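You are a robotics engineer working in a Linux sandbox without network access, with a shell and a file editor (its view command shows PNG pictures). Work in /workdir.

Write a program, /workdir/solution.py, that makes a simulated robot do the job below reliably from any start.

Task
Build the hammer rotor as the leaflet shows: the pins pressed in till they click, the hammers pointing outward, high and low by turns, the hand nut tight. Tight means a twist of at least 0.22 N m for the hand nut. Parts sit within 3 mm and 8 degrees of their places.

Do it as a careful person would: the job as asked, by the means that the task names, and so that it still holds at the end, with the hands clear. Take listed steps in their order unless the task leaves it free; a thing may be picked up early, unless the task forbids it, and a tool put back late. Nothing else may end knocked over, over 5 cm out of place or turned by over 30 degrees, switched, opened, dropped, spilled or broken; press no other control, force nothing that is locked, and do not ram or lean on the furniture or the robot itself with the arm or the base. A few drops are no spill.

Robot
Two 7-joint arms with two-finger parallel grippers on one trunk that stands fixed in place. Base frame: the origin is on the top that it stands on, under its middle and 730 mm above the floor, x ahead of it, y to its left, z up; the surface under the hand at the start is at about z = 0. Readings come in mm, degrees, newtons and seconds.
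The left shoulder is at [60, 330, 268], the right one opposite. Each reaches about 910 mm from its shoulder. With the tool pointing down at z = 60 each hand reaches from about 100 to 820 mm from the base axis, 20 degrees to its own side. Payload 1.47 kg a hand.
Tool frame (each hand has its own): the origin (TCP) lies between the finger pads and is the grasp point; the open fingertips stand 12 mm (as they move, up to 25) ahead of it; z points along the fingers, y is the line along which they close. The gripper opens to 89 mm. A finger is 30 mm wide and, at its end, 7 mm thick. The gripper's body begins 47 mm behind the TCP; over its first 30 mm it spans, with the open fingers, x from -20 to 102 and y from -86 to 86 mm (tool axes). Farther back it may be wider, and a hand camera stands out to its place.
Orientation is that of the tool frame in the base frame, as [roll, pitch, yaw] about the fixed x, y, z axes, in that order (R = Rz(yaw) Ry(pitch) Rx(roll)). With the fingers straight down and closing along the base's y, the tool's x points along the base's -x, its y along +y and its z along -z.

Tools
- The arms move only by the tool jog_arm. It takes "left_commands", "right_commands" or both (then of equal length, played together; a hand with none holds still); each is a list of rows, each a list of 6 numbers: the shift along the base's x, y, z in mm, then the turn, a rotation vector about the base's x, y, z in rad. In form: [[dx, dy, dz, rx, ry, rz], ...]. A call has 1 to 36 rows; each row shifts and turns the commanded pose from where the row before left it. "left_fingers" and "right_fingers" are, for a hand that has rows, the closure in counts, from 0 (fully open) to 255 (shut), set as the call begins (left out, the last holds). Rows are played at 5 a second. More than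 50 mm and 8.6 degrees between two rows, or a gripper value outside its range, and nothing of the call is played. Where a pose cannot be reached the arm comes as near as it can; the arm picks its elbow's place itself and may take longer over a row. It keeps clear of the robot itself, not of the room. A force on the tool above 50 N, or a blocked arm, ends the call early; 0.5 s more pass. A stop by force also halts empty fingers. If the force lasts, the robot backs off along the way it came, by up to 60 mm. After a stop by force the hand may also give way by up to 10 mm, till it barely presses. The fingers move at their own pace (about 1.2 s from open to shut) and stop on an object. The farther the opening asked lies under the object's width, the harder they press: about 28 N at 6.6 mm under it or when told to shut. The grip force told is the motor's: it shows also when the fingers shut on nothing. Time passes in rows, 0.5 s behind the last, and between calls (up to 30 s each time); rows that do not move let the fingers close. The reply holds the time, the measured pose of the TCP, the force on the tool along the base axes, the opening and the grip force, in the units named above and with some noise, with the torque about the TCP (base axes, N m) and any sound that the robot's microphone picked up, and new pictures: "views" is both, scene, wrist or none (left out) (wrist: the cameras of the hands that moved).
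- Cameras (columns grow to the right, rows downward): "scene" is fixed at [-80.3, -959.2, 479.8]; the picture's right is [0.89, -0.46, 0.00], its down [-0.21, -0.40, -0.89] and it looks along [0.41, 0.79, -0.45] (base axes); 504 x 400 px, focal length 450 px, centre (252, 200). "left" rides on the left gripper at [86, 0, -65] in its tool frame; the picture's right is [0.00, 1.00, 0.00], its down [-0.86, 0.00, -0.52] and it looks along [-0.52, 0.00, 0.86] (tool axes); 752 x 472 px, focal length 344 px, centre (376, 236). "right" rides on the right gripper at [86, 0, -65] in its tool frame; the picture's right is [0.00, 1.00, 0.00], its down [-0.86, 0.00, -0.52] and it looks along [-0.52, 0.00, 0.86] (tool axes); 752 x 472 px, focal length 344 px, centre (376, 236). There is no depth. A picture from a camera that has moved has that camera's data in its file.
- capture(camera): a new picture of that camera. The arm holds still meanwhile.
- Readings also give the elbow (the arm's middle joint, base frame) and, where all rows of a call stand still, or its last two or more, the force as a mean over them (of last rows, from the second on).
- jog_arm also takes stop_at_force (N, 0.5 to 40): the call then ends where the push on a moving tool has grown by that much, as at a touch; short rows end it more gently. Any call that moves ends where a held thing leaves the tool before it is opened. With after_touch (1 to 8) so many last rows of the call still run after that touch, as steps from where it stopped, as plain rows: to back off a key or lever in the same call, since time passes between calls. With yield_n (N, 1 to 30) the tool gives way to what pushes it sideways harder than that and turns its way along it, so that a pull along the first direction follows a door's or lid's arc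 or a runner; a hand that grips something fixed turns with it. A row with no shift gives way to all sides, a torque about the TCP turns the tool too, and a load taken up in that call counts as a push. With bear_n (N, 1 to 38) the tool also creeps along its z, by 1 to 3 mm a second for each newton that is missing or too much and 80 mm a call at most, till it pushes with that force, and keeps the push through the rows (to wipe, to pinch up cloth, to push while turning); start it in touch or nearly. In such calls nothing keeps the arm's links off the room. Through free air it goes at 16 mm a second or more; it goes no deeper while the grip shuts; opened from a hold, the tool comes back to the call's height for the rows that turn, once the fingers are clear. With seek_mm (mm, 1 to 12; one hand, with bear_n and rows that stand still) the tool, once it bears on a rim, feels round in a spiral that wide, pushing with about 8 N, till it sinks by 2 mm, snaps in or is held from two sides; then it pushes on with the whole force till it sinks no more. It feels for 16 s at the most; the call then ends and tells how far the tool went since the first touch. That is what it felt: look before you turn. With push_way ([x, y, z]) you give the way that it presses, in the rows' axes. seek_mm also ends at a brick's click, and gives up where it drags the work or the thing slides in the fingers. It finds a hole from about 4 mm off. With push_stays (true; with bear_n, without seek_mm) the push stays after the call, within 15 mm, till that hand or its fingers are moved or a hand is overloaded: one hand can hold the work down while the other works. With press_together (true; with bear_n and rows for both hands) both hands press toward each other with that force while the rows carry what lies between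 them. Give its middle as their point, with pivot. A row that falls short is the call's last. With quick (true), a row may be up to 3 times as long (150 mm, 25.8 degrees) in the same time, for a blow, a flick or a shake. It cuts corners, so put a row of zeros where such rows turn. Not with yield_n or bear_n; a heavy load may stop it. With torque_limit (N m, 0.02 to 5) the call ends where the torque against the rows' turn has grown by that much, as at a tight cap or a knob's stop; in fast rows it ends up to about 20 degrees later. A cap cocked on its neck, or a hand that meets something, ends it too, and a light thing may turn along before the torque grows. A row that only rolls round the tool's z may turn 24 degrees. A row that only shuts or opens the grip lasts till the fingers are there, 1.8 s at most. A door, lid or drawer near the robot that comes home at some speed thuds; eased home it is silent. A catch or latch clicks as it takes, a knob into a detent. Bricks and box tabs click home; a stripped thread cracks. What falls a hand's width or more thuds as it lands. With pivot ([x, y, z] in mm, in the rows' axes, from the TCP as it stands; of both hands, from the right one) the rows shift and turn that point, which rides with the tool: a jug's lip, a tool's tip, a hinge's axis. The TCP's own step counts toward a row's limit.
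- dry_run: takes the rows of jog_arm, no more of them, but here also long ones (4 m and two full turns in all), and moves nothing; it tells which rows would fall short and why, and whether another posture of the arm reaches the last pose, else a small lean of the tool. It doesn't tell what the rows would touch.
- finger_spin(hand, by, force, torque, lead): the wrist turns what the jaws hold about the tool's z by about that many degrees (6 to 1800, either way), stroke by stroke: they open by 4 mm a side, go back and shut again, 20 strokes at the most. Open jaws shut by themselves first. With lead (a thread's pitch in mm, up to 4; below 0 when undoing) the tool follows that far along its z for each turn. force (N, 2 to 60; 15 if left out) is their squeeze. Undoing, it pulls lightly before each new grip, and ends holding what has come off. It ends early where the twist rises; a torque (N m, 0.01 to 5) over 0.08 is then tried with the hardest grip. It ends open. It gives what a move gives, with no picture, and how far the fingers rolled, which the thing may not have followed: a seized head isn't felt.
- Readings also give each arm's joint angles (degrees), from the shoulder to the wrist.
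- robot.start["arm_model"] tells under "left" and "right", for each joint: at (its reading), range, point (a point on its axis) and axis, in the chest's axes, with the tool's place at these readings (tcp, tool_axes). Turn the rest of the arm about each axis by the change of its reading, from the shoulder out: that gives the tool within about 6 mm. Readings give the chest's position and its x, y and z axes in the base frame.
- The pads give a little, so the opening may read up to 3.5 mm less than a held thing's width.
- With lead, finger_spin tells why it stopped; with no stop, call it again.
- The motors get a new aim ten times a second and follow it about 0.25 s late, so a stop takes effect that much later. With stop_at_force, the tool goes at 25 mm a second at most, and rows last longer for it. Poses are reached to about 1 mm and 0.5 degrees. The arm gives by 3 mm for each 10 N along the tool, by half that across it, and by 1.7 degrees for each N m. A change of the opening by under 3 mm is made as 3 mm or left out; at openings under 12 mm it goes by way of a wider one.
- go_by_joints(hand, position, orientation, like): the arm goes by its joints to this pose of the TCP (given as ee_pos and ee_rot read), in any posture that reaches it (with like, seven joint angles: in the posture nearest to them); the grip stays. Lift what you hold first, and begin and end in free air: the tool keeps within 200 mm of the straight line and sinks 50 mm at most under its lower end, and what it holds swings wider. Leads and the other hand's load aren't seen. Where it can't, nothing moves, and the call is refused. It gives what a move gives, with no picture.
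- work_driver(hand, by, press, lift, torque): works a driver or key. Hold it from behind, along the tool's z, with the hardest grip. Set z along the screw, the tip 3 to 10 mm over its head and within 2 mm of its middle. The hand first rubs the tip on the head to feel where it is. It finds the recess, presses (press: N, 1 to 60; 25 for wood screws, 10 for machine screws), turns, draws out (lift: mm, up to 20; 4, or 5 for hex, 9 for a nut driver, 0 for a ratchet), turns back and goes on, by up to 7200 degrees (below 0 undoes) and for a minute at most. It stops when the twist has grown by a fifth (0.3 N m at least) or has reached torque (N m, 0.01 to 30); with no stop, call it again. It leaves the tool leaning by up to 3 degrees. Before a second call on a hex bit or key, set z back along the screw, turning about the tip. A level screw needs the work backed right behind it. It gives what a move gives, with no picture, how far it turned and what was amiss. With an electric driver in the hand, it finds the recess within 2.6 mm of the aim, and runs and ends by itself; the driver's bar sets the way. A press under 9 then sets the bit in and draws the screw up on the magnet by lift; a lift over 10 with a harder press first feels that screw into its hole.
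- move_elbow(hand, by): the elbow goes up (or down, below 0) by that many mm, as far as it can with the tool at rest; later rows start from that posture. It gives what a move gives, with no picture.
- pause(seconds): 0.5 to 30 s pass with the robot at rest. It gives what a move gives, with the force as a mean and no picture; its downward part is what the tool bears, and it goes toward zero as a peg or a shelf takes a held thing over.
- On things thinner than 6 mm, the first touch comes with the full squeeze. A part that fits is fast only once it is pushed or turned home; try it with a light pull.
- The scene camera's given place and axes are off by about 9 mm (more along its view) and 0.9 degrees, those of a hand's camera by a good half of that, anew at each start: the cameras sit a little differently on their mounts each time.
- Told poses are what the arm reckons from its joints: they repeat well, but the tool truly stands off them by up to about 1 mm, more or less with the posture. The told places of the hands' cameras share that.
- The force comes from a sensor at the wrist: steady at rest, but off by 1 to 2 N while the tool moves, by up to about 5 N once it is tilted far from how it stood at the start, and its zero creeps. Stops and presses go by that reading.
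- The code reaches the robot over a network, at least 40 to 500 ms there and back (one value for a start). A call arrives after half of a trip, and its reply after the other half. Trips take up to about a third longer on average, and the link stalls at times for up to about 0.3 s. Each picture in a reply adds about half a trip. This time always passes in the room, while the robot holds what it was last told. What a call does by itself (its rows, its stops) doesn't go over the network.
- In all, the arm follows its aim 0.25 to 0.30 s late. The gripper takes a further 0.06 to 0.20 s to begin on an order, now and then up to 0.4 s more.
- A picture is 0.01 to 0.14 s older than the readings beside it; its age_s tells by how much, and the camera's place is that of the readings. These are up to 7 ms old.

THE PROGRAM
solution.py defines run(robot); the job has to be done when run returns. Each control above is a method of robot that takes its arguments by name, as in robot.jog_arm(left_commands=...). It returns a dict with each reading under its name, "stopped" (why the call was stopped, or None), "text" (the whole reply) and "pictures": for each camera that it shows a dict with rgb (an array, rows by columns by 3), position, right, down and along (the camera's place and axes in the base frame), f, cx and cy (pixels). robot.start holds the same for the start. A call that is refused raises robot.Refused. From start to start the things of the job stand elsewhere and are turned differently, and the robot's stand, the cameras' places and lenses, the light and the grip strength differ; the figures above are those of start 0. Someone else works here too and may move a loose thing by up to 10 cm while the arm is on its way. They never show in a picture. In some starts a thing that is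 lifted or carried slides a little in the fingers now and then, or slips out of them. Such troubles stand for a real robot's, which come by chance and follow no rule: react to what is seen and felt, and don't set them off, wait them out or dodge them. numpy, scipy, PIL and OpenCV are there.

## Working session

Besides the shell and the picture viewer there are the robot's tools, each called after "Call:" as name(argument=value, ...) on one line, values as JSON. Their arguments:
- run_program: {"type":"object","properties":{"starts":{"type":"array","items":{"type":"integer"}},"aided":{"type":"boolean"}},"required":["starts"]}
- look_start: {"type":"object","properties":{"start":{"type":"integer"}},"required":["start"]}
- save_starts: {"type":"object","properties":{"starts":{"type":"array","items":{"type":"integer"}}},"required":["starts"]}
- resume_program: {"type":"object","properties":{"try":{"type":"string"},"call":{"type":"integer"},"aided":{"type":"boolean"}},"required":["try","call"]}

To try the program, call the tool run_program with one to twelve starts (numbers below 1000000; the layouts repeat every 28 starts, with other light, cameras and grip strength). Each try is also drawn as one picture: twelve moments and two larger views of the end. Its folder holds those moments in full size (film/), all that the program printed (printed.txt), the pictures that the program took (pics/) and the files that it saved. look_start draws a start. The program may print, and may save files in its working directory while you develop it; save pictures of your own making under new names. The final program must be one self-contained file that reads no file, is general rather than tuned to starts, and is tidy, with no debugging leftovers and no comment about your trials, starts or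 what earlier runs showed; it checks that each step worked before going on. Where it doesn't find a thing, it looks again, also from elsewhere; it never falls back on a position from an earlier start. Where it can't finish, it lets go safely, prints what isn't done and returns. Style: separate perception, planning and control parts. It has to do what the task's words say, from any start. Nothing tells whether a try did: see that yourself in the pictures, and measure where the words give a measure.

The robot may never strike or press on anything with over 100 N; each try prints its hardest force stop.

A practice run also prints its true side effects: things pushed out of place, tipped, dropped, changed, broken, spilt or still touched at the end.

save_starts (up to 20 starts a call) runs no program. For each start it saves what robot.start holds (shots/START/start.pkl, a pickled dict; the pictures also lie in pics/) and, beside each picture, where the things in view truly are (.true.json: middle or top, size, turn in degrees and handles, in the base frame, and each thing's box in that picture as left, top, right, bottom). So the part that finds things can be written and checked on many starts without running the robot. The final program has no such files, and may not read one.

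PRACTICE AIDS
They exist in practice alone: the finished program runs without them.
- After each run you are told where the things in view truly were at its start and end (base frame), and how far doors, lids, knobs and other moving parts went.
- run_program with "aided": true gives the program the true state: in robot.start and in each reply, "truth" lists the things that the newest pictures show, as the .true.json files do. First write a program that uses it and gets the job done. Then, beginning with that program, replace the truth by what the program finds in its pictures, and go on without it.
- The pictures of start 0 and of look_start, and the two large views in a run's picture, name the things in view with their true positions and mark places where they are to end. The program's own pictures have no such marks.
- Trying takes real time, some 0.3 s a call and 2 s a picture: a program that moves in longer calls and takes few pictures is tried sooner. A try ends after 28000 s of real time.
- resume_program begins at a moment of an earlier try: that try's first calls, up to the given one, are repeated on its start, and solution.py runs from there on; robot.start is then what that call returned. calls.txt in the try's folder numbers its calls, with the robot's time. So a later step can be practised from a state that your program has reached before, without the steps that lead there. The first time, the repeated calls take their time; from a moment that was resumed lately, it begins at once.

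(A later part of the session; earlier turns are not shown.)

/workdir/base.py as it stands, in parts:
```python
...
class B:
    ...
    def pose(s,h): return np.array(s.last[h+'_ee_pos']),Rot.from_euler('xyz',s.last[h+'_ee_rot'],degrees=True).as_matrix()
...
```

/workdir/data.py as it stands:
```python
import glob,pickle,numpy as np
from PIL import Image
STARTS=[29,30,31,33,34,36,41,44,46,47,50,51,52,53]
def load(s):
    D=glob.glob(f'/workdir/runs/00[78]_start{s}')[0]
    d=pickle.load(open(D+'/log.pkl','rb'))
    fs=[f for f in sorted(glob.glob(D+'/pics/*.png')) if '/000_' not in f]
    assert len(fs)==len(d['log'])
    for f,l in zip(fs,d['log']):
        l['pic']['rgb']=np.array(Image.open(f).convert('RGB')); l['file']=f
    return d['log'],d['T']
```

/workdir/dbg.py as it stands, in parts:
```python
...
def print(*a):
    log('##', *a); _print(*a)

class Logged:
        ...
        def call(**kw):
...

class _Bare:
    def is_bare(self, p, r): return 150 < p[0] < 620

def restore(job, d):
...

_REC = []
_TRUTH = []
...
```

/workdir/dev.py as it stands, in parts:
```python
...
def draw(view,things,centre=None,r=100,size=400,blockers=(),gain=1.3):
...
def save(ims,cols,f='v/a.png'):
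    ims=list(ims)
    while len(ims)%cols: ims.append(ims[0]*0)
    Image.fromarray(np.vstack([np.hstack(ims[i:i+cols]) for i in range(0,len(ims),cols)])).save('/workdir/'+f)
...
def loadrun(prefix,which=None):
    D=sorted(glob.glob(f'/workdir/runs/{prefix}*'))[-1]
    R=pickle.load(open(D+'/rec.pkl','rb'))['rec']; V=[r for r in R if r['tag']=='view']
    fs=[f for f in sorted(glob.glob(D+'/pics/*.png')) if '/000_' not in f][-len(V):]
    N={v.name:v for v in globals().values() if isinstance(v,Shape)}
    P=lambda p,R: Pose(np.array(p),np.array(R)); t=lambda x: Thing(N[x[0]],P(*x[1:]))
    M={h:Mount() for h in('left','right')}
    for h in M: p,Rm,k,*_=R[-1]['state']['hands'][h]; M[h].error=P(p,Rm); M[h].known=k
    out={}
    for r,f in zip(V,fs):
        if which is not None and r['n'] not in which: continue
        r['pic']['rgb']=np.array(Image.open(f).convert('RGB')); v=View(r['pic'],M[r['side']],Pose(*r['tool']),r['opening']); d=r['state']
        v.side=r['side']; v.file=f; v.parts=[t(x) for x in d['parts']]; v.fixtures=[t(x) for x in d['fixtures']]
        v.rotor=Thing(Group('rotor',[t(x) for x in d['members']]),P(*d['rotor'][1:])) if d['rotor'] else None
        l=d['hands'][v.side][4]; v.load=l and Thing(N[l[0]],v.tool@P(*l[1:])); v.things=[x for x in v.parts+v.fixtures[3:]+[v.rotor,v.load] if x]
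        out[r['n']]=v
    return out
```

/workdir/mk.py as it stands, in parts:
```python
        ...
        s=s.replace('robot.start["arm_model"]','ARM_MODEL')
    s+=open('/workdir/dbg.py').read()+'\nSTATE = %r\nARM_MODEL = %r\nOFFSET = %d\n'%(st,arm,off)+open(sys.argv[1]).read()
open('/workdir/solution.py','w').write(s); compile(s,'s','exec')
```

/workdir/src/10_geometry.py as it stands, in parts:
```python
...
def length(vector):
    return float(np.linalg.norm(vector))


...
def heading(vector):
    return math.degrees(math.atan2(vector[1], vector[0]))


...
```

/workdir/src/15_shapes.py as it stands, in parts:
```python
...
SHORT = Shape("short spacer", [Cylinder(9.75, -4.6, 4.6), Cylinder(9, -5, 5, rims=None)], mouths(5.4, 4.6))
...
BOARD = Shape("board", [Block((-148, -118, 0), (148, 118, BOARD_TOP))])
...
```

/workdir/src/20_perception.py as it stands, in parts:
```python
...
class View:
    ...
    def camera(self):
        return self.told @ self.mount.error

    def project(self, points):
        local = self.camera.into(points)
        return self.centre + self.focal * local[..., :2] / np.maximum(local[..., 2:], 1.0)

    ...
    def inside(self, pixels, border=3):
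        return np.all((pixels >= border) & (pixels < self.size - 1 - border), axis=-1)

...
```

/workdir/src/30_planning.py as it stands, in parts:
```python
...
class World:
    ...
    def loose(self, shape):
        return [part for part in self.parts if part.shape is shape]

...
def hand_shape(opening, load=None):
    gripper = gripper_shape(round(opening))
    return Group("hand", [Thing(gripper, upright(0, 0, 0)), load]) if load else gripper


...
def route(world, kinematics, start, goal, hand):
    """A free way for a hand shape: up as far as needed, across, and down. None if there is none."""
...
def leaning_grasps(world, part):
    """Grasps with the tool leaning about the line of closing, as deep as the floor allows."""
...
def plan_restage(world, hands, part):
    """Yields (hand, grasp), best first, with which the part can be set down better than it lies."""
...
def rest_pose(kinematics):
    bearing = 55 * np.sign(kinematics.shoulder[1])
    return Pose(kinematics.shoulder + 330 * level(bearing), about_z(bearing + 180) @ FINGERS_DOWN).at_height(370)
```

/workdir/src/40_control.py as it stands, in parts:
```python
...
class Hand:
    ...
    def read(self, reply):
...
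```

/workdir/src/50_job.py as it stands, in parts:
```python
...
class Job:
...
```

View /workdir/v/a.png

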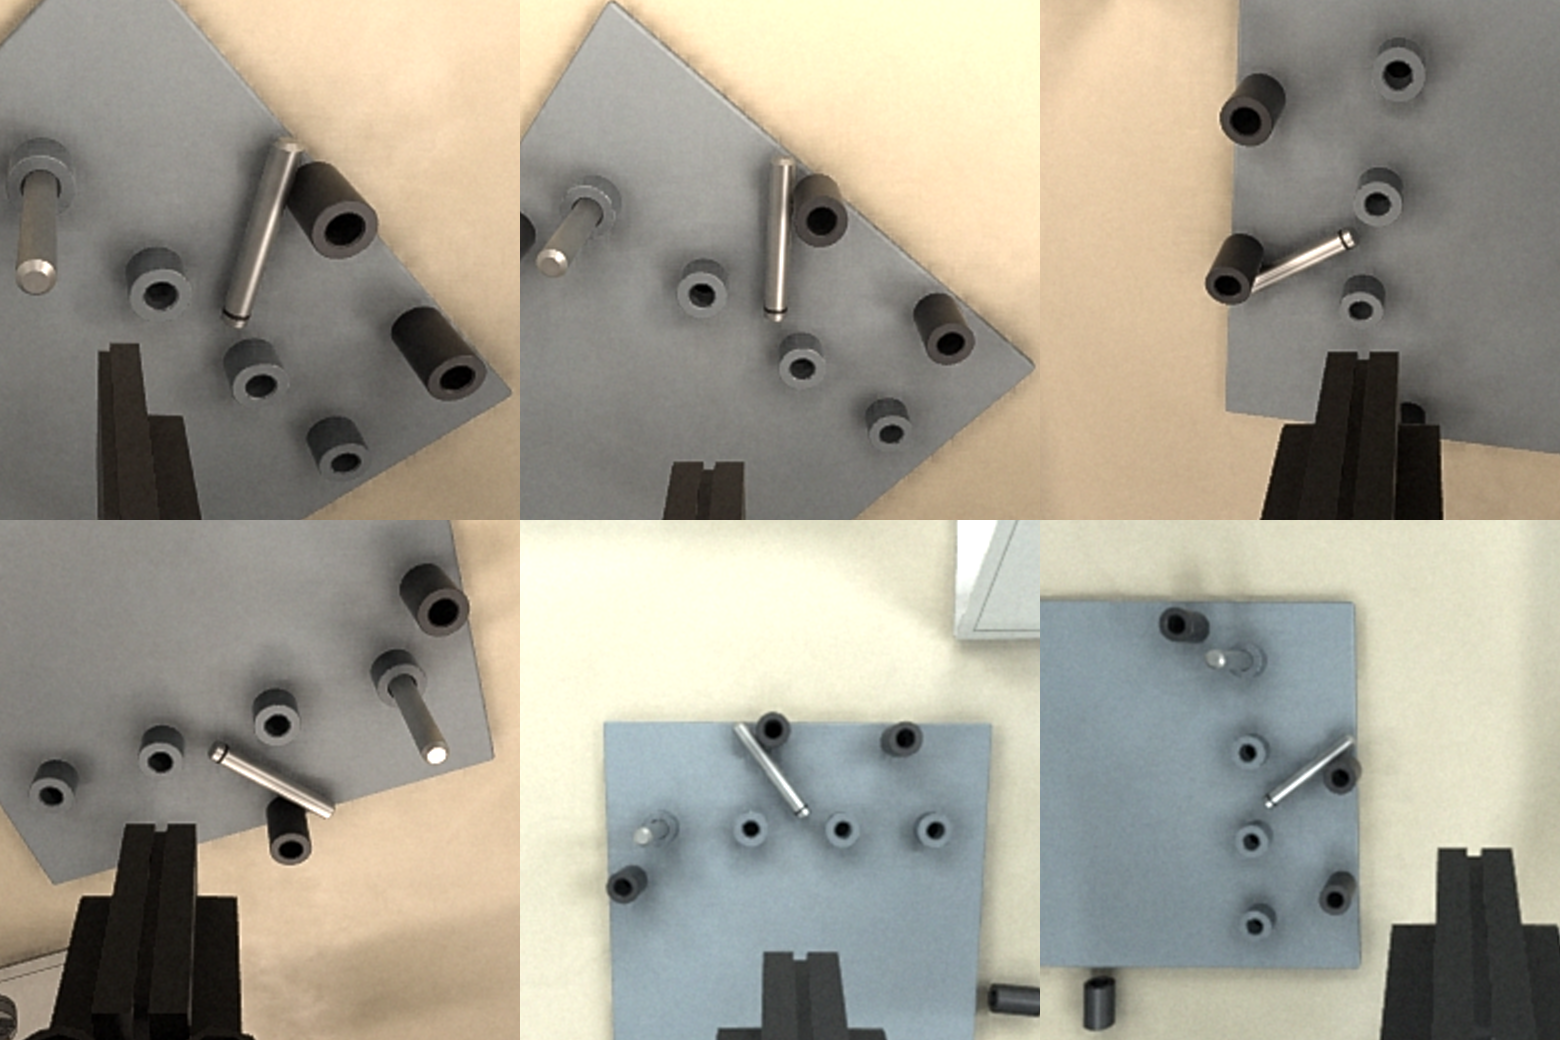

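```bash
cd /workdir && ./lg 019_start2 | grep -E "^( +# (plan|load|lowered|calib)|##|== mark [0-9]+ (done|recover|set))" | cut -c1-230 | head -120
```

```text
  # calibrate 5 [ 0.2 -1.   0. ] [ 0.   0.  -0.6] [-0.21 -0.55 -9.49] [0.79 0.62 0.79 0.69 0.77]
  # calibrate 5 [1.4 0.6 0. ] [ 0.  0. -0.] [1.64 0.51 2.22] [0.8 0.7 0.82 0.78 0.71]
== mark 86 done first look wall188
  # plan pin 1 right [450. 117.  43.] T0 direct lean0 [ 0.    0.   32.04] cost0.0
  # load [0. 0. 0.] [0. 0. 0.] q0.57 n95 TRUE-est [ 0.2 -0.4  0.8] y-70.0 T0
  # lowered True [ 0.7 -2.5 -2.3] entry 10.0
== mark 102 done pin 1 wall259
  # plan pin 2 left [449. 172.  43.] T0 direct lean0 [ 0.    0.   32.04] cost0.0
  # load [0. 0. 0.] [0. 0. 0.] q0.61 n95 TRUE-est [-0.5 -0.2 -0.4] y129.0 T0
  # lowered True [ 0.4 -0.5  1.6] entry 10.0
== mark 119 done pin 2 wall303
  # plan pin 3 left [449. 228.  43.] T0 direct lean0 [ 0.    0.   32.04] cost0.0
  # load [0. 0. 0.] [0. 0. 0.] q0.64 n95 TRUE-est [ 0.9 -1.4 -0.5] y-156.0 T0
  # lowered True [ 0.1 -0.7  0.5] entry 10.0
== mark 135 done pin 3 wall353
  # plan pin 4 left [449. 284.  43.] T0 direct lean0 [ 0.    0.   32.04] cost0.0
  # load [0. 0. 0.] [0. 0. 0.] q0.57 n95 TRUE-est [ 1.6 -0.5  0.1] y-117.0 T0
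  # lowered True [ 0.5 -0.8  2.7] entry 10.0
== mark 151 done pin 4 wall393
  # plan lower spacer 2 right [217. 154.  13.] T0 direct lean0 [ 0.    0.   22.18] cost0.0
  # load [0. 0. 0.] [0. 0. 0.] q0.71 n65 TRUE-est [ 0.8 -1.   1.3] y-32.0 T0
  # lowered True [ 0.1 -0.2 -0.9] entry 58.0
== mark 167 done lower spacer 2 wall438
  # plan lower spacer 4 left [296. 301.  15.] T0 direct lean0 [ 0.   -0.   22.18] cost0.0
  # load [0. 0. 0.] [0. 0. 0.] q0.70 n65 TRUE-est [-0.   1.3 -2.5] y178.0 T1
  # lowered True [ 0.8 -0.8  2.6] entry 58.0
== mark 184 done lower spacer 4 wall489
  # plan lower spacer 1 left [488. 218.  25.] T0 direct lean0 [ 0.    0.   23.18] cost0.0
  # load [0. 0. 0.] [0. 0. 0.] q0.67 n81 TRUE-est [ 0.2  0.3 -1.9] y65.0 T0
  # lowered True [0.6 0.  1.7] entry 58.0
== mark 198 done lower spacer 1 wall535
  # plan lower spacer 3 left [388. 284.  25.] T0 direct lean0 [-0.    0.   23.18] cost0.0
## lower spacer 3: the left arm did not arrive: stopped in row 11 (left hand): the held thing left the tool; the commanded pose is now the measured one
== mark 206 recover wall552
  # plan lower spacer 3 right [333.  53.  11.] T89 RESTAGE lean35 [ 0.57 -0.   24.36] cost16.5
## lower spacer 3: the long spacer did not come up in the fingers
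== mark 271 recover wall713
  # plan lower spacer 3 left [319.  48.   8.] T88 RESTAGE lean35 [ 1.15  0.   26.82] cost20.0
  # plan lower spacer 3 left [315.  47.   8.] T88 RESTAGE lean34 [ 1.15  0.   26.82] cost20.0
== mark 347 set down wall920
  # plan lower spacer 3 right [280.  10.  15.] T0 direct lean0 [ 0.    0.   23.18] cost0.0
## lower spacer 3: the long spacer did not come up in the fingers
== mark 358 recover wall940
  # plan lower spacer 3 right [278.  11.  15.] T0 direct lean0 [ 0.    0.   23.18] cost0.0
  # load [0. 0. 0.] [0. 0. 0.] q0.66 n82 TRUE-est [-0.1 -0.1  0.1] y-108.0 T180
  # lowered True [-0.5 -0.   0.3] entry 58.0
== mark 433 done lower spacer 3 wall1127
  # plan hammer 2 right [ 276. -330.   18.] T1 direct lean1 [-9.    0.   23.89] cost4.3
  # load [0. 0. 0.] [0. 0. 0.] q0.67 n112 TRUE-est [ 0.1 -1.2  1.4] y-7.0 T1
  # lowered True [ 0.2 -0.1 -1.4] entry 48.0
== mark 447 done hammer 2 wall1177
  # plan hammer 4 right [ 279. -386.   17.] T1 direct lean1 [-9.    0.   23.89] cost4.3
  # load [-0.  -0.  -2.2] [ 0.3 -0.1  0. ] q0.79 n112 TRUE-est [ 1.2 -1.7  0.7] y173.0 T1
  # lowered True [ 0.4  0.3 -0.2] entry 48.0
== mark 461 done hammer 4 wall1239
  # plan hammer 1 right [ 283. -442.   17.] T0 direct lean12 [ 8.5  0.  21.9] cost9.2
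  # load [0. 0. 0.] [0. 0. 0.] q0.66 n112 TRUE-est [ 0.8 -0.7  2.8] y83.0 T0
  # lowered True [ 0.2  0.  -3.3] entry 28.0
== mark 475 done hammer 1 wall1298
  # plan hammer 3 right [ 287. -498.   16.] T0 direct lean12 [ 8.5  0.  21.9] cost8.2
  # load [0. 0. 0.] [0. 0. 0.] q0.79 n112 TRUE-est [ 0.4 -2.4  2.5] y-97.0 T1
  # lowered True [ 0.7  0.2 -2.3] entry 28.0
== mark 489 done hammer 3 wall1350
  # plan upper spacer 2 left [542. 289.  13.] T89 RESTAGE lean35 [-1.43  0.   23.13] cost14.8
  # plan upper spacer 2 left [546. 288.  13.] T89 RESTAGE lean35 [-1.43 -0.   23.13] cost14.8
== mark 505 set down wall1387
  # plan upper spacer 2 left [600. 250.  15.] T0 direct lean0 [ 0.    0.   23.18] cost0.0
  # load [0. 0. 0.] [0. 0. 0.] q0.72 n81 TRUE-est [ 0.2 -0.5  0.8] y108.0 T0
  # lowered True [ 0.6 -0.4 -0.2] entry 40.0
== mark 520 done upper spacer 2 wall1442
  # plan upper spacer 4 right [365. 338.  12.] T89 RESTAGE lean45 [-2.12  0.   23.06] cost16.9
== mark 534 set down wall1487
  # plan upper spacer 4 right [300. 170.  23.] T0 direct lean0 [ 0.    0.   23.18] cost0.0
  # load [0. 0. 0.] [0. 0. 0.] q0.76 n82 TRUE-est [-0.9 -0.9  0.5] y141.0 T179
  # lowered True [ 0.4  0.4 -0.2] entry 40.0
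== mark 548 done upper spacer 4 wall1534
  # plan upper spacer 1 right [237. 281.  15.] T1 direct lean1 [ 0.    0.   22.18] cost0.0
  # load [0. 0. 0.] [0. 0. 0.] q0.63 n66 TRUE-est [-0.8 -2.1 -1.1] y-160.0 T1
  # lowered True [-0.1 -0.1  1.4] entry 20.0
== mark 562 done upper spacer 1 wall1587
## upper spacer 3: no short spacer can be reached
== mark 573 recover wall1639
## upper spacer 3: no short spacer can be reached
== mark 642 recover wall1821
## upper spacer 3: no short spacer can be reached
== mark 711 recover wall1991
## upper spacer 3: no short spacer can be reached
== mark 773 recover wall2103
## upper spacer 3: no short spacer can be reached
## Gave up at: upper spacer 3 [upper spacer 3 is not on the rotor rotor disc is not on the rotor washer is not on the rotor hand nut is not on the rotor the hand nut is not tight]
```

```bash
cd /workdir && ./lg 019_start1 | grep -E "^( +# (plan|load|lowered|calib)|##|== mark [0-9]+ (done|recover|set))" | cut -c1-200 | head -120
```

```text
  # calibrate 5 [-4.3  0.9  0. ] [0.  0.  0.1] [-1.87 -0.75  1.34] [0.59 0.62 0.71 0.68 0.69]
  # calibrate 5 [ 0.  -0.3  0. ] [ 0.   0.  -0.1] [-1.52  5.29 -2.67] [0.73 0.72 0.78 0.75 0.71]
== mark 86 done first look wall178
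  # plan pin 1 left [450. 166.  43.] T0 direct lean0 [ 0.    0.   32.04] cost0.0
  # load [0. 0. 0.] [0. 0. 0.] q0.53 n95 TRUE-est [  47.6  375.  -114.2] y-90.0 T0
  # lowered True [0.2 0.5 0.4] entry 10.0
== mark 103 done pin 1 wall243
  # plan pin 2 left [449. 222.  43.] T0 direct lean0 [ 0.    0.   32.04] cost0.0
  # load [0. 0. 0.] [0. 0. 0.] q0.66 n95 TRUE-est [ 102.2  350.  -114.5] y-90.0 T0
  # lowered True [-0.4 -1.1 -2.1] entry 10.0
== mark 118 done pin 2 wall282
  # plan pin 3 left [450. 278.  43.] T0 direct lean0 [ 0.    0.   32.04] cost0.0
  # load [0. 0. 0.] [0. 0. 0.] q0.63 n95 TRUE-est [-0.1 -0.2 -0. ] y136.0 T0
  # lowered True [0.4 0.5 0.1] entry 10.0
== mark 134 done pin 3 wall327
  # plan pin 4 left [449. 333.  43.] T0 direct lean0 [ 0.    0.   32.04] cost0.0
  # load [0. 0. 0.] [0. 0. 0.] q0.63 n95 TRUE-est [0.3 0.1 0.2] y-150.0 T0
  # lowered True [-0.   0.3  1.8] entry 10.0
== mark 149 done pin 4 wall366
  # plan lower spacer 2 left [288. 176.  13.] T0 direct lean0 [ 0.    0.   22.18] cost0.0
  # load [0. 0. 0.] [0. 0. 0.] q0.60 n65 TRUE-est [-0.1 -0.  -0.1] y-74.0 T0
  # lowered True [-0.  -0.4 -0.1] entry 58.0
== mark 163 done lower spacer 2 wall401
  # plan lower spacer 4 right [184. 151.   5.] T0 direct lean0 [ 0.    0.   22.18] cost0.0
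  # load [0. 0. 0.] [0. 0. 0.] q0.65 n65 TRUE-est [ 0.4  0.4 -0.1] y32.0 T1
  # lowered True [-0.   0.2 -0.3] entry 58.0
== mark 179 done lower spacer 4 wall449
  # plan lower spacer 1 left [415. 141.  23.] T0 direct lean0 [ 0.    0.   23.18] cost0.0
  # load [0. 0. 0.] [0. 0. 0.] q0.69 n82 TRUE-est [-0.4  0.4 -0.4] y159.0 T0
  # lowered True [ 0.3 -0.3 -0. ] entry 58.0
== mark 195 done lower spacer 1 wall491
  # plan lower spacer 3 left [487. 190.  23.] T0 direct lean0 [ 0.    0.   23.18] cost0.0
  # load [-0.8 -0.2 -2.2] [-0.2  0.7  0. ] q0.63 n73 TRUE-est [-0.2  0.1  0.3] y72.0 T0
  # lowered True [ 0.3 -0.6 -0.7] entry 58.0
== mark 210 done lower spacer 3 wall539
  # plan hammer 2 right [ 239. -273.   19.] T0 direct lean12 [ 8.21  0.   20.63] cost5.6
  # load [0. 0. 0.] [0. 0. 0.] q0.81 n112 TRUE-est [-0.2 -0.1  0.6] y112.0 T0
  # lowered True [ 0.8  0.7 -0.2] entry 48.0
== mark 226 done hammer 2 wall593
  # plan hammer 4 right [ 241. -329.   19.] T0 direct lean12 [ 8.21  0.   20.63] cost5.4
  # load [0. 0. 0.] [0. 0. 0.] q0.73 n112 TRUE-est [-0.2  1.1 -1.3] y-68.0 T3
  # lowered True [0.4 0.5 0.6] entry 48.0
== mark 240 done hammer 4 wall639
  # plan hammer 1 right [ 243. -385.   19.] T0 direct lean12 [ 8.21 -0.   20.63] cost5.4
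  # load [0. 0. 0.] [0. 0. 0.] q0.59 n112 TRUE-est [ 0.4  0.3 -0.2] y21.0 T0
  # lowered True [-0.2 -0.1  0.2] entry 28.0
== mark 254 done hammer 1 wall688
  # plan hammer 3 right [ 246. -441.   19.] T0 direct lean0 [-9.   -0.   22.59] cost0.0
  # load [0. 0. 0.] [0. 0. 0.] q0.63 n112 TRUE-est [0.3 0.4 0.5] y21.0 T0
  # lowered True [ 0.6  0.2 -0.2] entry 28.0
== mark 268 done hammer 3 wall738
  # plan upper spacer 2 left [508. 245.  23.] T0 direct lean0 [ 0.    0.   23.18] cost0.0
  # load [0. 0. 0.] [0. 0. 0.] q0.65 n81 TRUE-est [-0.3 -0.2 -0.2] y-115.0 T0
  # lowered True [-0.1  0.1  0.2] entry 40.0
== mark 284 done upper spacer 2 wall788
  # plan upper spacer 4 left [394. 297.  23.] T0 direct lean0 [ 0.    0.   23.18] cost0.0
  # load [0. 0. 0.] [0. 0. 0.] q0.66 n81 TRUE-est [-0.3  0.6  1.8] y77.0 T0
  # lowered True [ 0.3  0.1 -1.3] entry 40.0
== mark 298 done upper spacer 4 wall844
  # plan upper spacer 1 left [292. 376.  10.] T35 direct lean35 [ 7.    0.   22.18] cost4.5
  # load [ 0.2  0.  -0.1] [ 0.2  4.  -0. ] q0.66 n66 TRUE-est [-0.1 -0.4 -0.3] y142.0 T1
  # lowered True [ 0.1 -0.4  0.2] entry 20.0
== mark 312 done upper spacer 1 wall891
## upper spacer 3: no short spacer can be reached
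== mark 312 recover wall891
  # plan upper spacer 3 left [202. 338.  10.] T84 RESTAGE lean35 [ 5.2   0.   22.15] cost8.1
## upper spacer 3: the fingers met something on their way in
== mark 377 recover wall1031
  # plan upper spacer 3 left [203. 338.  10.] T88 RESTAGE lean35 [ 5.2   0.   22.15] cost8.6
## upper spacer 3: the fingers met something on their way in
== mark 442 recover wall1163
  # plan upper spacer 3 left [203. 338.  10.] T89 RESTAGE lean35 [ 5.2   0.   22.15] cost8.7
## upper spacer 3: the fingers met something on their way in
== mark 513 recover wall1307
  # plan upper spacer 3 left [203. 338.  10.] T86 RESTAGE lean35 [ 5.2   0.   22.15] cost8.3
## upper spacer 3: the fingers met something on their way in
## Gave up at: upper spacer 3 [upper spacer 3 is not on the rotor rotor disc is not on the rotor washer is not on the rotor hand nut is not on the rotor the hand nut is not tight]
```

```bash
cd /workdir && ./lg 019_start1 | grep -B8 -A2 "fingers met" | cut -c1-330 | head -24;  ./lg 019_start1 | grep -E "fixtures|parts short" | head -4; cat > t11.py <<'E'
from dev import *
V=loadrun('019_start1',list(range(313,442)))
print(V.keys())
ims=[]
P=np.array([203,338,10.])
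vs=sorted([v for v in V.values() if v.inside(v.project(P),30)],key=lambda v:length(v.camera.p-P))[:6]
for v in vs:
    ims.append(draw(v,[t for t in v.fixtures if t.shape is BOARD],centre=P,r=100,size=520))
save(ims,3)
E
python3 t11.py
```

```text
  # parts short spacer 1 False [202. 338.  10.] T84 q0.53 n292;
  # fixtures [(board [365.0 249.0 0.0] 0) (sockets [365.0 249.0 0.0] 0) (board [333.0 -354.0 0.0] 2) (rails [333.0 -354.0 0.0] 2) (pedestal [333.0 -354.0 0.0] 2) (leaflet [547.0 -66.0 0.0] -2)]
373 t784 {right 14} [248.8 -600.2 369.7] [179.9 0.2 -54.7] F [-0.1 -0.3 -0.6] T [0.06 -0.02 0.0] w 0.0 23.3 ez449  | 
375 t787 {left 12 f153} [249.5 343.8 87.4] [-179.9 35.1 8.4] F [-0.1 -0.2 0.1] T [0.02 0.0 -0.06] w 36.0 0.2 ez543  | 
  # plan upper spacer 3 left [202. 338.  10.] T84 RESTAGE lean35 [ 5.2   0.   22.15] cost8.1
376 t788 {left 1 views: wrist} [249.8 343.9 87.6] [-179.9 35.0 8.4] F [0.0 -0.1 0.2] T [0.01 -0.02 -0.06] w 36.0 0.0 ez543  | 
  # track short spacer [ 0.9 -0.2  0. ] [-0.  -0.  -4.2] q0.70 n61 TRUE-est [-0.1  0.3  0.2] y-86.0 T90
377 t792 {left 18 stop_at_force: 6} [216.1 339.7 36.7] [179.9 35.1 4.6] F [0.0 -0.2 0.3] T [0.03 -0.01 -0.06] w 36.0 0.1 ez550 STOP | stopped in row 18 (left hand): asked force
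## upper spacer 3: the fingers met something on their way in
== mark 377 recover wall1031
379 t797 {left 18 f255} [194.8 216.8 165.3] [180.0 0.4 -100.0] F [0.1 -0.2 0.3] T [0.02 0.0 -0.04] w 0.0 22.1 ez374  | 
--
  # parts short spacer 1 False [203. 338.  10.] T88 q0.56 n312;
  # fixtures [(board [364.0 249.0 0.0] 0) (sockets [364.0 249.0 0.0] 0) (board [334.0 -355.0 0.0] 2) (rails [334.0 -355.0 0.0] 2) (pedestal [334.0 -355.0 0.0] 2) (leaflet [547.0 -66.0 0.0] -3)]
438 t896 {right 14} [248.1 -600.6 369.1] [-180.0 0.0 -55.2] F [-0.1 -0.3 -0.5] T [0.05 -0.01 0.01] w 0.0 22.7 ez322  | 
440 t899 {left 12 f153} [250.6 341.6 88.0] [179.9 35.1 4.0] F [0.1 -0.2 0.7] T [0.05 -0.04 -0.07] w 36.0 0.2 ez302  | 
  # plan upper spacer 3 left [203. 338.  10.] T88 RESTAGE lean35 [ 5.2   0.   22.15] cost8.6
441 t900 {left 1 views: wrist} [250.7 341.7 88.2] [179.9 35.1 4.1] F [0.1 -0.2 0.6] T [0.04 -0.02 -0.07] w 36.0 0.1 ez302  | 
  # track short spacer [ 0.6 -0.2  0. ] [ 0.   0.  -0.1] q0.70 n60 TRUE-est [-0.3  0.3  0.1] y-86.0 T90
442 t904 {left 18 stop_at_force: 6} [213.6 338.2 34.6] [179.9 35.1 4.1] F [0.0 -0.2 0.1] T [0.03 0.0 -0.07] w 36.0 0.1 ez282 STOP | stopped in row 18 (left hand): asked force
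## upper spacer 3: the fingers met something on their way in
== mark 442 recover wall1163
444 t909 {left 14} [213.9 338.3 371.3] [179.9 35.0 4.0] F [0.1 -0.1 0.1] T [0.03 0.0 -0.06] w 36.0 0.1 ez411  | 
--
  # parts short spacer 4 False [288. 176.  13.] T0 q0.77 n330; [184. 151.   5.] T0 q0.72 n331; [292. 376.  10.] T35 q0.68 n332; [291. 376.   6.] T14 q0.54 n312;
  # fixtures [(board [365.0 249.0 0.0] 0) (sockets [365.0 249.0 0.0] 0) (board [334.0 -354.0 0.0] 2) (rails [334.0 -354.0 0.0] 2) (pedestal [334.0 -354.0 0.0] 2) (leaflet [547.0 -67.0 0.0] -3)]
  # parts short spacer 1 False [202. 338.  10.] T84 q0.53 n292;
  # fixtures [(board [365.0 249.0 0.0] 0) (sockets [365.0 249.0 0.0] 0) (board [333.0 -354.0 0.0] 2) (rails [333.0 -354.0 0.0] 2) (pedestal [333.0 -354.0 0.0] 2) (leaflet [547.0 -66.0 0.0] -2)]
dict_keys([315, 318, 321, 324, 327, 330, 333, 336, 339, 342, 345, 350, 353, 356, 359, 362, 365, 368, 371, 376, 380, 383, 386, 389, 392, 395, 398, 401, 404, 407, 410, 415, 418, 421, 424, 427, 430, 433, 436, 441])
```

View /workdir/v/a.png

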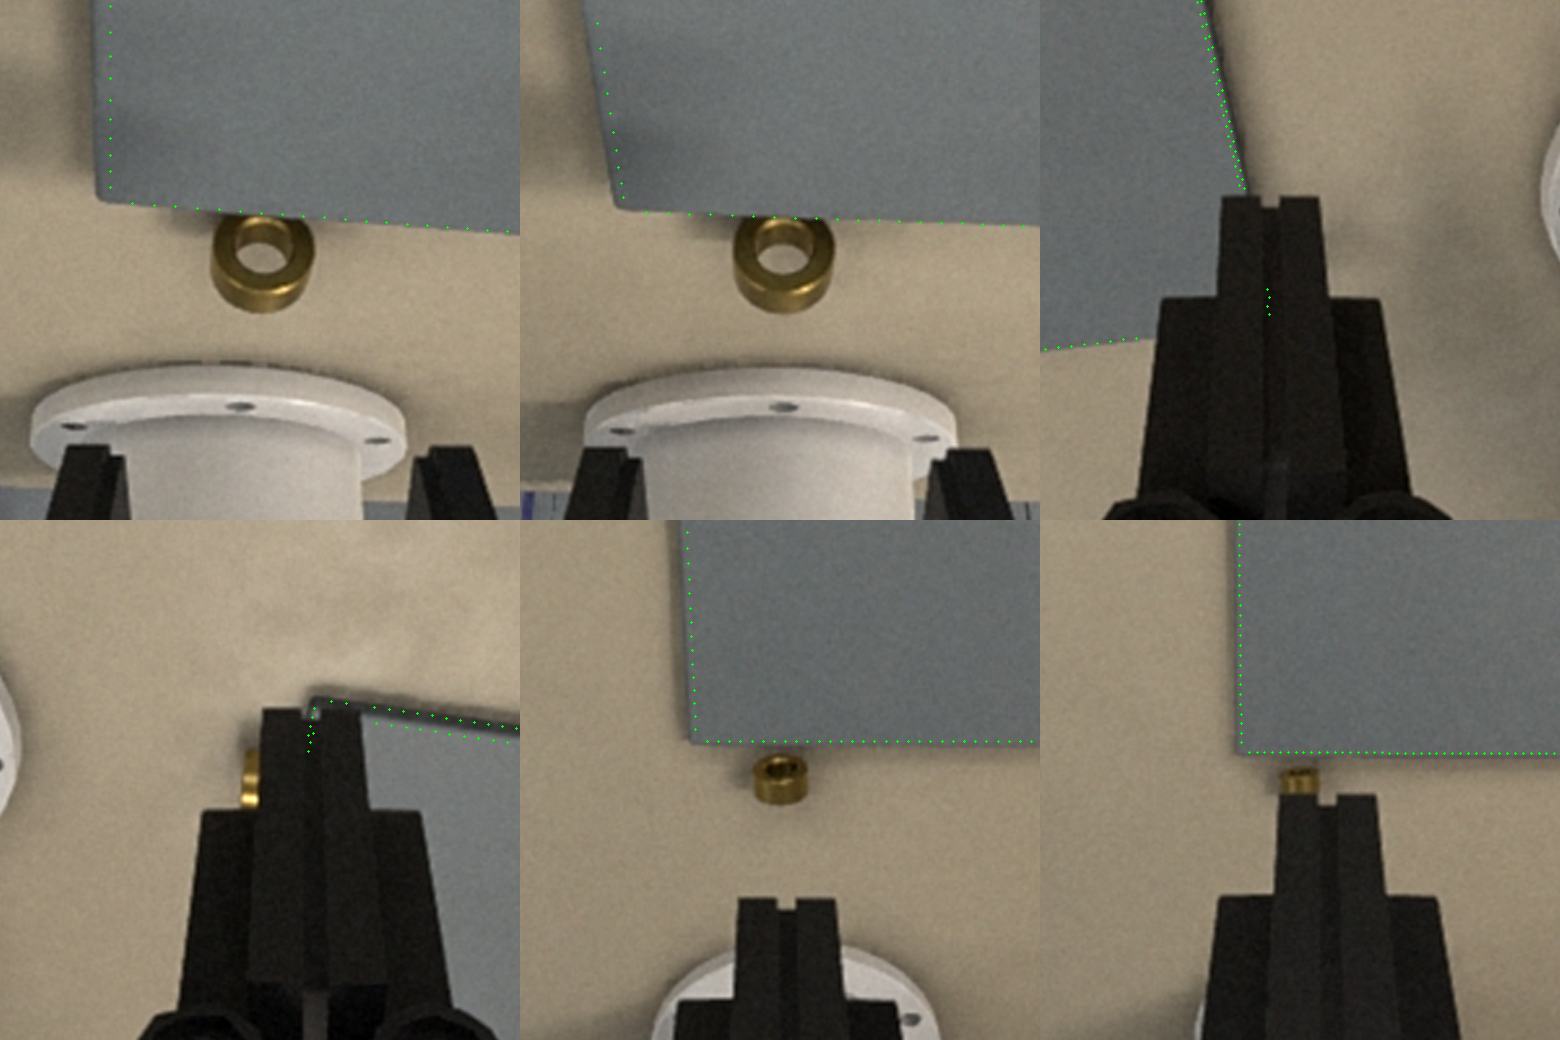

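```bash
cd /workdir && ./lg 019_start1 | grep -B1 "fingers met" | cut -c1-230 ; ./lg 019_start1 | grep STOP | cut -c1-200 | head -20;  ./lg 019_start2 | grep STOP | cut -c1-200 | tail -22; sed -n 376,378p runs/019_start1/calls.txt | cut -c1-600
```

```text
377 t792 {left 18 stop_at_force: 6} [216.1 339.7 36.7] [179.9 35.1 4.6] F [0.0 -0.2 0.3] T [0.03 -0.01 -0.06] w 36.0 0.1 ez550 STOP | stopped in row 18 (left hand): asked force
## upper spacer 3: the fingers met something on their way in
--
442 t904 {left 18 stop_at_force: 6} [213.6 338.2 34.6] [179.9 35.1 4.1] F [0.0 -0.2 0.1] T [0.03 0.0 -0.07] w 36.0 0.1 ez282 STOP | stopped in row 18 (left hand): asked force
## upper spacer 3: the fingers met something on their way in
--
513 t1029 {left 18 stop_at_force: 6} [215.3 338.4 36.6] [-180.0 35.1 4.2] F [-0.6 -0.9 2.0] T [0.04 0.01 -0.1] w 36.0 0.4 ez565 STOP | stopped in row 18 (left hand): asked force
## upper spacer 3: the fingers met something on their way in
--
578 t1143 {left 18 stop_at_force: 6} [217.3 338.6 36.6] [-179.9 35.0 3.9] F [0.4 0.0 0.7] T [0.02 0.0 -0.06] w 36.0 0.0 ez564 STOP | stopped in row 18 (left hand): asked force
## upper spacer 3: the fingers met something on their way in
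99 t201 {left 9 stop_at_force: 7} [403.3 -95.6 75.4] [179.8 -0.1 0.5] F [1.6 -1.7 -3.4] T [-0.08 -0.06 0.02] w 10.1 27.5 ez503 STOP | stopped in row 9 (left hand): asked force
114 t232 {left 9 stop_at_force: 7} [348.9 -71.7 82.2] [179.9 0.1 65.3] F [0.0 -0.3 0.0] T [0.04 0.01 0.0] w 9.6 27.2 ez527 STOP | stopped in row 6 (left hand): asked force
129 t264 {left 9 stop_at_force: 7} [325.0 -125.2 77.8] [-179.8 -0.1 -144.7] F [0.4 -0.9 -0.6] T [0.03 -0.05 0.01] w 10.1 27.8 ez511 STOP | stopped in row 8 (left hand): asked force
130 t266 {left 4 stop_at_force: 11} [324.9 -125.0 75.0] [-179.9 -0.1 -144.7] F [0.7 -1.1 -3.8] T [-0.02 -0.05 0.0] w 9.6 27.7 ez510 STOP | stopped in row 4 (left hand): asked force
131 t268 {left 10 stop_at_force: 14} [325.2 -125.4 72.9] [-180.0 -0.1 -144.7] F [-0.2 0.8 0.7] T [0.08 0.01 0.0] w 9.6 28.1 ez509 STOP | heard: snap stopped in row 10 (left hand): asked force
145 t299 {left 9 stop_at_force: 7} [378.2 -149.8 76.4] [-180.0 0.0 -59.1] F [1.3 -2.3 -1.8] T [-0.12 -0.09 -0.01] w 10.1 27.9 ez481 STOP | stopped in row 9 (left hand): asked force
160 t333 {left 29 stop_at_force: 7} [348.0 -72.0 44.3] [-180.0 0.1 -59.1] F [0.1 -0.4 1.0] T [0.08 -0.02 0.0] w 19.9 28.0 ez515 STOP | stopped in row 29 (left hand): asked force
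176 t372 {right 29 stop_at_force: 7} [378.7 -150.4 43.4] [-179.8 0.2 -49.1] F [0.0 -0.1 0.2] T [0.0 0.05 0.0] w 19.2 27.9 ez559 STOP | stopped in row 29 (right hand): asked force
192 t406 {left 29 stop_at_force: 7} [403.6 -96.4 56.7] [-179.7 0.0 1.0] F [-0.2 0.1 1.0] T [0.0 -0.03 0.0] w 19.9 27.9 ez491 STOP | stopped in row 29 (left hand): asked force
206 t434 {left 29 stop_at_force: 7} [322.9 -128.6 108.6] [-179.8 0.6 -143.4] F [0.0 -0.3 0.1] T [0.03 -0.02 0.0] w 18.7 27.9 ez511 STOP | stopped in row 7 (left hand): asked force
223 t477 {right 25 stop_at_force: 7} [343.1 -57.6 54.1] [-180.0 12.9 111.6] F [-0.3 -0.2 0.2] T [0.05 -0.01 0.0] w 22.1 27.6 ez551 STOP | stopped in row 25 (right hand): asked force
237 t508 {right 25 stop_at_force: 7} [384.5 -163.6 53.5] [-179.9 13.2 -68.4] F [0.3 -0.4 0.0] T [0.03 0.05 0.02] w 22.1 28.4 ez560 STOP | stopped in row 25 (right hand): asked force
251 t538 {right 17 stop_at_force: 7} [415.3 -90.6 73.4] [-180.0 13.1 21.2] F [0.3 -0.8 -0.2] T [0.07 0.06 -0.02] w 22.1 28.6 ez538 STOP | stopped in row 17 (right hand): asked force
265 t567 {right 17 stop_at_force: 7} [317.0 -129.2 74.7] [179.9 -0.3 21.3] F [-0.6 -0.4 0.3] T [0.04 -0.03 -0.01] w 22.1 27.6 ez566 STOP | stopped in row 17 (right hand): asked force
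281 t604 {left 22 stop_at_force: 7} [347.9 -71.9 73.8] [-180.0 0.1 81.6] F [-0.3 0.0 0.9] T [0.0 -0.02 -0.01] w 19.9 28.1 ez519 STOP | stopped in row 22 (left hand): asked force
295 t636 {left 22 stop_at_force: 7} [379.4 -150.9 72.5] [-179.9 -0.2 -68.3] F [0.2 -0.1 1.2] T [0.04 0.01 -0.01] w 19.2 27.9 ez479 STOP | stopped in row 22 (left hand): asked force
309 t668 {left 13 stop_at_force: 7} [396.3 -97.0 84.5] [179.7 3.8 11.4] F [-0.1 -0.3 1.2] T [0.01 -0.05 -0.02] w 19.9 28.1 ez493 STOP | stopped in row 13 (left hand): asked force
377 t792 {left 18 stop_at_force: 6} [216.1 339.7 36.7] [179.9 35.1 4.6] F [0.0 -0.2 0.3] T [0.03 -0.01 -0.06] w 36.0 0.1 ez550 STOP | stopped in row 18 (left hand): asked force
442 t904 {left 18 stop_at_force: 6} [213.6 338.2 34.6] [179.9 35.1 4.1] F [0.0 -0.2 0.1] T [0.03 0.0 -0.07] w 36.0 0.1 ez282 STOP | stopped in row 18 (left hand): asked force
513 t1029 {left 18 stop_at_force: 6} [215.3 338.4 36.6] [-180.0 35.1 4.2] F [-0.6 -0.9 2.0] T [0.04 0.01 -0.1] w 36.0 0.4 ez565 STOP | stopped in row 18 (left hand): asked force
132 t311 {left 2 bear_n: 8 seek_mm: 4 push_way: [0 0 -1]} [401.9 -165.6 75.4] [179.8 -0.7 -81.8] F [-0.2 0.1 0.3] T [-0.09 0.06 -0.02] w 9.6 27.9 ez464 STOP | the left tool went since the first touch:
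146 t342 {left 9 stop_at_force: 7} [448.3 -129.1 78.1] [179.9 -0.1 -26.2] F [0.2 -0.7 0.0] T [-0.07 0.05 -0.02] w 9.9 27.8 ez467 STOP | stopped in row 8 (left hand): asked force
147 t345 {left 5 stop_at_force: 11} [449.0 -129.9 77.0] [179.9 -0.4 -26.2] F [1.7 -1.6 -0.2] T [-0.1 -0.01 -0.03] w 9.9 28.0 ez467 STOP | stopped in row 5 (left hand): asked force
164 t389 {right 29 stop_at_force: 7} [365.0 -118.2 45.1] [179.9 -0.1 158.0] F [-0.6 -0.3 0.5] T [-0.02 -0.07 0.01] w 19.5 27.3 ez494 STOP | stopped in row 29 (right hand): asked force
180 t430 {left 29 stop_at_force: 7} [448.5 -129.9 47.1] [179.6 0.1 -27.2] F [0.2 -0.1 0.3] T [-0.01 0.01 -0.02] w 19.5 27.8 ez462 STOP | stopped in row 29 (left hand): asked force
181 t432 {left 4 stop_at_force: 11} [448.4 -129.8 47.1] [179.6 0.1 -27.2] F [0.4 0.0 0.7] T [-0.01 0.02 -0.03] w 19.5 28.1 ez462 STOP | stopped in row 4 (left hand): asked force
195 t466 {left 29 stop_at_force: 7} [412.1 -83.3 57.9] [-180.0 0.1 68.0] F [-0.4 0.1 0.5] T [0.04 -0.01 -0.02] w 19.2 27.5 ez502 STOP | stopped in row 28 (left hand): asked force
206 t488 {left 15} [396.9 -24.1 159.6] [179.9 0.3 -54.9] F [-0.1 -0.2 0.2] T [0.03 0.01 -0.03] w 0.0 20.9 ez550 STOP | heard: thud stopped in row 11 (left hand): the held thing left the tool; the comm
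271 t623 {right 4} [316.8 48.3 60.5] [-179.9 -34.9 20.3] F [-0.4 0.1 0.0] T [0.02 -0.07 0.0] w 0.0 14.9 ez547 STOP | stopped in row 4 (right hand): the held thing left the tool; the commanded pose is 
345 t779 {left 15 stop_at_force: 4} [268.0 -9.5 28.0] [180.0 -53.7 59.8] F [2.0 0.1 0.2] T [-0.01 0.16 0.22] w 20.0 28.3 ez449 STOP | stopped in row 15 (left hand): asked force
358 t805 {right 4} [279.3 10.5 68.9] [179.9 0.0 62.2] F [-0.1 0.0 -0.4] T [-0.01 -0.04 0.01] w 0.0 15.3 ez557 STOP | stopped in row 4 (right hand): the held thing left the tool; the commanded pose is 
430 t958 {right 29 stop_at_force: 7} [401.9 -163.7 55.6] [179.9 0.0 -76.4] F [-0.5 -0.7 0.1] T [-0.03 -0.02 0.02] w 19.2 28.0 ez541 STOP | stopped in row 28 (right hand): asked force
444 t990 {right 25 stop_at_force: 7} [356.8 -115.7 53.7] [179.9 -0.1 -7.0] F [-0.1 -0.1 0.3] T [-0.03 -0.05 0.03] w 22.1 27.5 ez508 STOP | stopped in row 25 (right hand): asked force
458 t1026 {right 25 stop_at_force: 7} [457.5 -128.1 53.3] [179.5 -0.3 173.0] F [0.0 -0.5 0.2] T [0.04 -0.02 0.02] w 22.1 27.9 ez306 STOP | stopped in row 25 (right hand): asked force
472 t1061 {right 17 stop_at_force: 7} [413.7 -64.5 71.9] [-179.9 12.8 83.3] F [0.0 -0.3 0.5] T [-0.06 0.01 0.02] w 22.1 28.0 ez442 STOP | stopped in row 17 (right hand): asked force
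486 t1095 {right 17 stop_at_force: 7} [401.5 -178.9 72.9] [-179.9 12.9 -96.9] F [-0.6 0.1 0.1] T [0.07 -0.04 0.02] w 22.1 27.9 ez554 STOP | stopped in row 17 (right hand): asked force
503 t1136 {left 15 stop_at_force: 4} [604.1 267.5 34.5] [179.7 -54.8 -105.1] F [-1.0 1.8 2.4] T [0.08 -0.17 0.14] w 20.0 28.1 ez402 STOP | stopped in row 13 (left hand): asked force
516 t1168 {left 22 stop_at_force: 7} [366.6 -118.9 111.5] [179.9 0.2 -171.6] F [0.3 0.4 0.3] T [-0.06 0.06 -0.03] w 19.5 27.7 ez511 STOP | stopped in row 7 (left hand): asked force
517 t1173 {left 19 stop_at_force: 11} [366.9 -119.0 73.7] [179.9 0.2 -171.6] F [0.4 0.0 1.3] T [-0.02 0.05 -0.02] w 19.5 28.4 ez499 STOP | stopped in row 19 (left hand): asked force
532 t1218 {right 15 stop_at_force: 4} [312.0 158.1 37.9] [179.8 44.9 -45.0] F [-0.5 -1.2 -0.9] T [0.2 0.0 -0.11] w 20.0 27.8 ez479 STOP | stopped in row 15 (right hand): asked force
545 t1249 {right 22 stop_at_force: 7} [450.0 -127.2 73.7] [-179.9 0.1 13.4] F [-0.5 -0.5 0.5] T [0.06 -0.04 0.03] w 20.0 28.2 ez548 STOP | stopped in row 22 (right hand): asked force
559 t1284 {right 13 stop_at_force: 7} [413.0 -82.6 84.1] [179.9 -0.2 88.1] F [0.0 -0.4 0.2] T [0.05 -0.03 0.03] w 19.2 28.1 ez554 STOP | stopped in row 13 (right hand): asked force
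376 788.0 s jog_arm
377 792.4 s jog_arm
378 793.1 s dry_run
```

```bash
cd /workdir && ./lg 019_start2 | awk '/mark 562/,/mark 573/' | cut -c1-460; ./lg 019_start2 | grep "parts short" | tail -3;  ./lg 019_start2 | grep "fixtures" | tail -1
```

```text
== mark 562 done upper spacer 1 wall1587
563 dry_run {right 10} right hand would fall short: row 7 8 9 10 (row 7: the arm would meet the other arm; short by 45.0 mm and 16.0 degrees; no clear posture reaches the last pose from here)
564 t1305 {right 10} [412.3 -82.9 370.4] [179.9 -0.2 88.6] F [-0.3 -0.5 -0.5] T [0.06 -0.05 0.02] w 29.1 0.0 ez564  | 
565 t1309 go_by_joints {hand: right} [248.9 -600.3 369.9] [-179.9 -0.2 -54.8] F [0.0 -0.5 -0.4] T [0.06 -0.03 0.03] w 29.1 0.1 ez551  | 
566 dry_run {right 13} right hand would fall short: row 10 11 12 13 (row 10: the arm would meet the other arm; short by 60.0 mm and 1.0 degrees; no clear posture reaches the last pose from here)
567 dry_run {right 13} right hand would fall short: row 10 11 12 13 (row 10: the arm would meet the other arm; short by 57.0 mm and 1.0 degrees; no clear posture reaches the last pose from here; it does with the tool turned by [13.0 -7.0 -2.0] degrees about the base axes)
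568 dry_run {right 13} right hand would fall short: row 10 11 12 13 (row 10: the arm would meet the other arm; short by 53.0 mm and 0.0 degrees; no clear posture reaches the last pose from here)
569 dry_run {right 14} right hand would fall short: row 11 12 13 14 (row 11: the arm would meet the other arm; short by 82.0 mm and 2.0 degrees; no clear posture reaches the last pose from here; it does with the tool turned by [7.0 -28.0 -8.0] degrees about the base axes)
570 dry_run {right 14} right hand would fall short: row 11 12 13 14 (row 11: the arm would meet the other arm; short by 78.0 mm and 1.0 degrees; no clear posture reaches the last pose from here)
571 dry_run {right 13} right hand would fall short: row 10 11 12 13 (row 10: the arm would meet the other arm; short by 65.0 mm and 1.0 degrees; no clear posture reaches the last pose from here; it does with the tool turned by [14.0 4.0 0.0] degrees about the base axes)
572 dry_run {right 13} right hand would fall short: row 10 11 12 13 (row 10: the arm would meet the other arm; short by 54.0 mm and 1.0 degrees; no clear posture reaches the last pose from here; it does with the tool turned by [8.0 13.0 2.0] degrees about the base axes)
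573 dry_run {right 13} right hand would fall short: row 10 11 12 13 (row 10: the arm would meet the other arm; short by 50.0 mm and 0.0 degrees; no clear posture reaches the last pose from here; it does with the tool turned by [15.0 -26.0 -5.0] degrees about the base axes)
## upper spacer 3: no short spacer can be reached
== mark 573 recover wall1639
  # parts short spacer 1 False [ 81. 234.   5.] T0 q0.63 n332;
  # parts short spacer 1 False [ 82. 234.   7.] T6 q0.72 n330;
  # parts short spacer 1 False [ 81. 234.   5.] T0 q0.68 n332;
  # fixtures [(board [364.0 202.0 0.0] 0) (sockets [364.0 202.0 0.0] 0) (board [372.0 -409.0 0.0] 4) (rails [372.0 -409.0 0.0] 4) (pedestal [372.0 -409.0 0.0] 4) (leaflet [581.0 -76.0 0.0] -4)]
```

```bash
cd /workdir && cat >> dev.py <<'E'
class FakeRobot:
    Refused=RuntimeError
    def __init__(s,start): s.start=start
def loadjob(prefix,call):
    """Job with the state that a run had at that call."""
    D=sorted(glob.glob(f'/workdir/runs/{prefix}*'))[-1]
    R=pickle.load(open(D+'/rec.pkl','rb')); r=[r for r in R['rec'] if r['n']<=call][-1]
    src=open('/workdir/dbg.py').read(); g=globals()
    g['_SHAPES']={v.name:v for v in list(g.values()) if isinstance(v,Shape)}
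    exec(src[src.index('class _Bare'):src.index('_REC = []')],g)
    job=Job(FakeRobot(R['start'])); restore(job,r['state'])
    for h in job.hands: h.aim=h.pose=rest_pose(h.kinematics)
    return job
E
cat > t12.py <<'E'
from dev import *
job=loadjob('019_start2',573); w=job.world
p=w.loose(SHORT)[0]; print(p.pose.p,p.pose.tilt)
t=time.time(); G=list(leaning_grasps(w,p)); print(len(G),time.time()-t, sorted(set(round(g.tool.tilt) for g in G)))
for h,g in itertools.islice(plan_restage(w,job.hands,p),12):
    r=route(w,h.kinematics,h.aim,g.hover,hand_shape(g.opening))
    print(h.side,g.tool.p,round(g.tool.tilt),round(heading(-g.tool.R[:,2])),g.cost,r and len(r),time.time()-t)
E
python3 t12.py
```

```text
[ 81.22 233.71   5.  ] 0.0
1944 0.9869909286499023 [0, 5, 10, 15, 20, 25, 30, 35, 40, 45, 50]
right [ 79.24 241.08  28.8 ] 10 -75 16.317971729989292 33 16.18612504005432
right [ 80.02 238.18  28.8 ] 10 -75 14.749737698619143 33 21.85547709465027
right [ 78.9  237.72  28.8 ] 10 -60 19.225161986665963 33 22.869465351104736
right [ 79.8  239.01  29.82] 15 -75 13.922224124938648 34 23.32141351699829
right [ 78.48 238.46  29.82] 15 -60 19.259229415996433 34 25.695831298828125
right [ 81.78 231.59  28.09] 5 -75 21.119614253371722 33 28.28514337539673
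right [ 80.8  235.28  28.8 ] 10 -75 13.13415995760391 33 29.2288076877594
right [ 80.4  235.12  28.8 ] 10 -60 17.609584245650733 33 30.343177795410156
right [ 82.56 228.69  28.09] 5 -75 18.727881058336305 33 31.159390211105347
right [ 81.86 236.11  29.82] 15 -105 20.8704256714335 None 37.83346509933472
right [ 80.57 236.11  29.82] 15 -75 13.001786535275123 34 38.9209406375885
right [ 83.34 225.8   28.09] 5 -75 16.443257804575065 33 39.73159956932068
```

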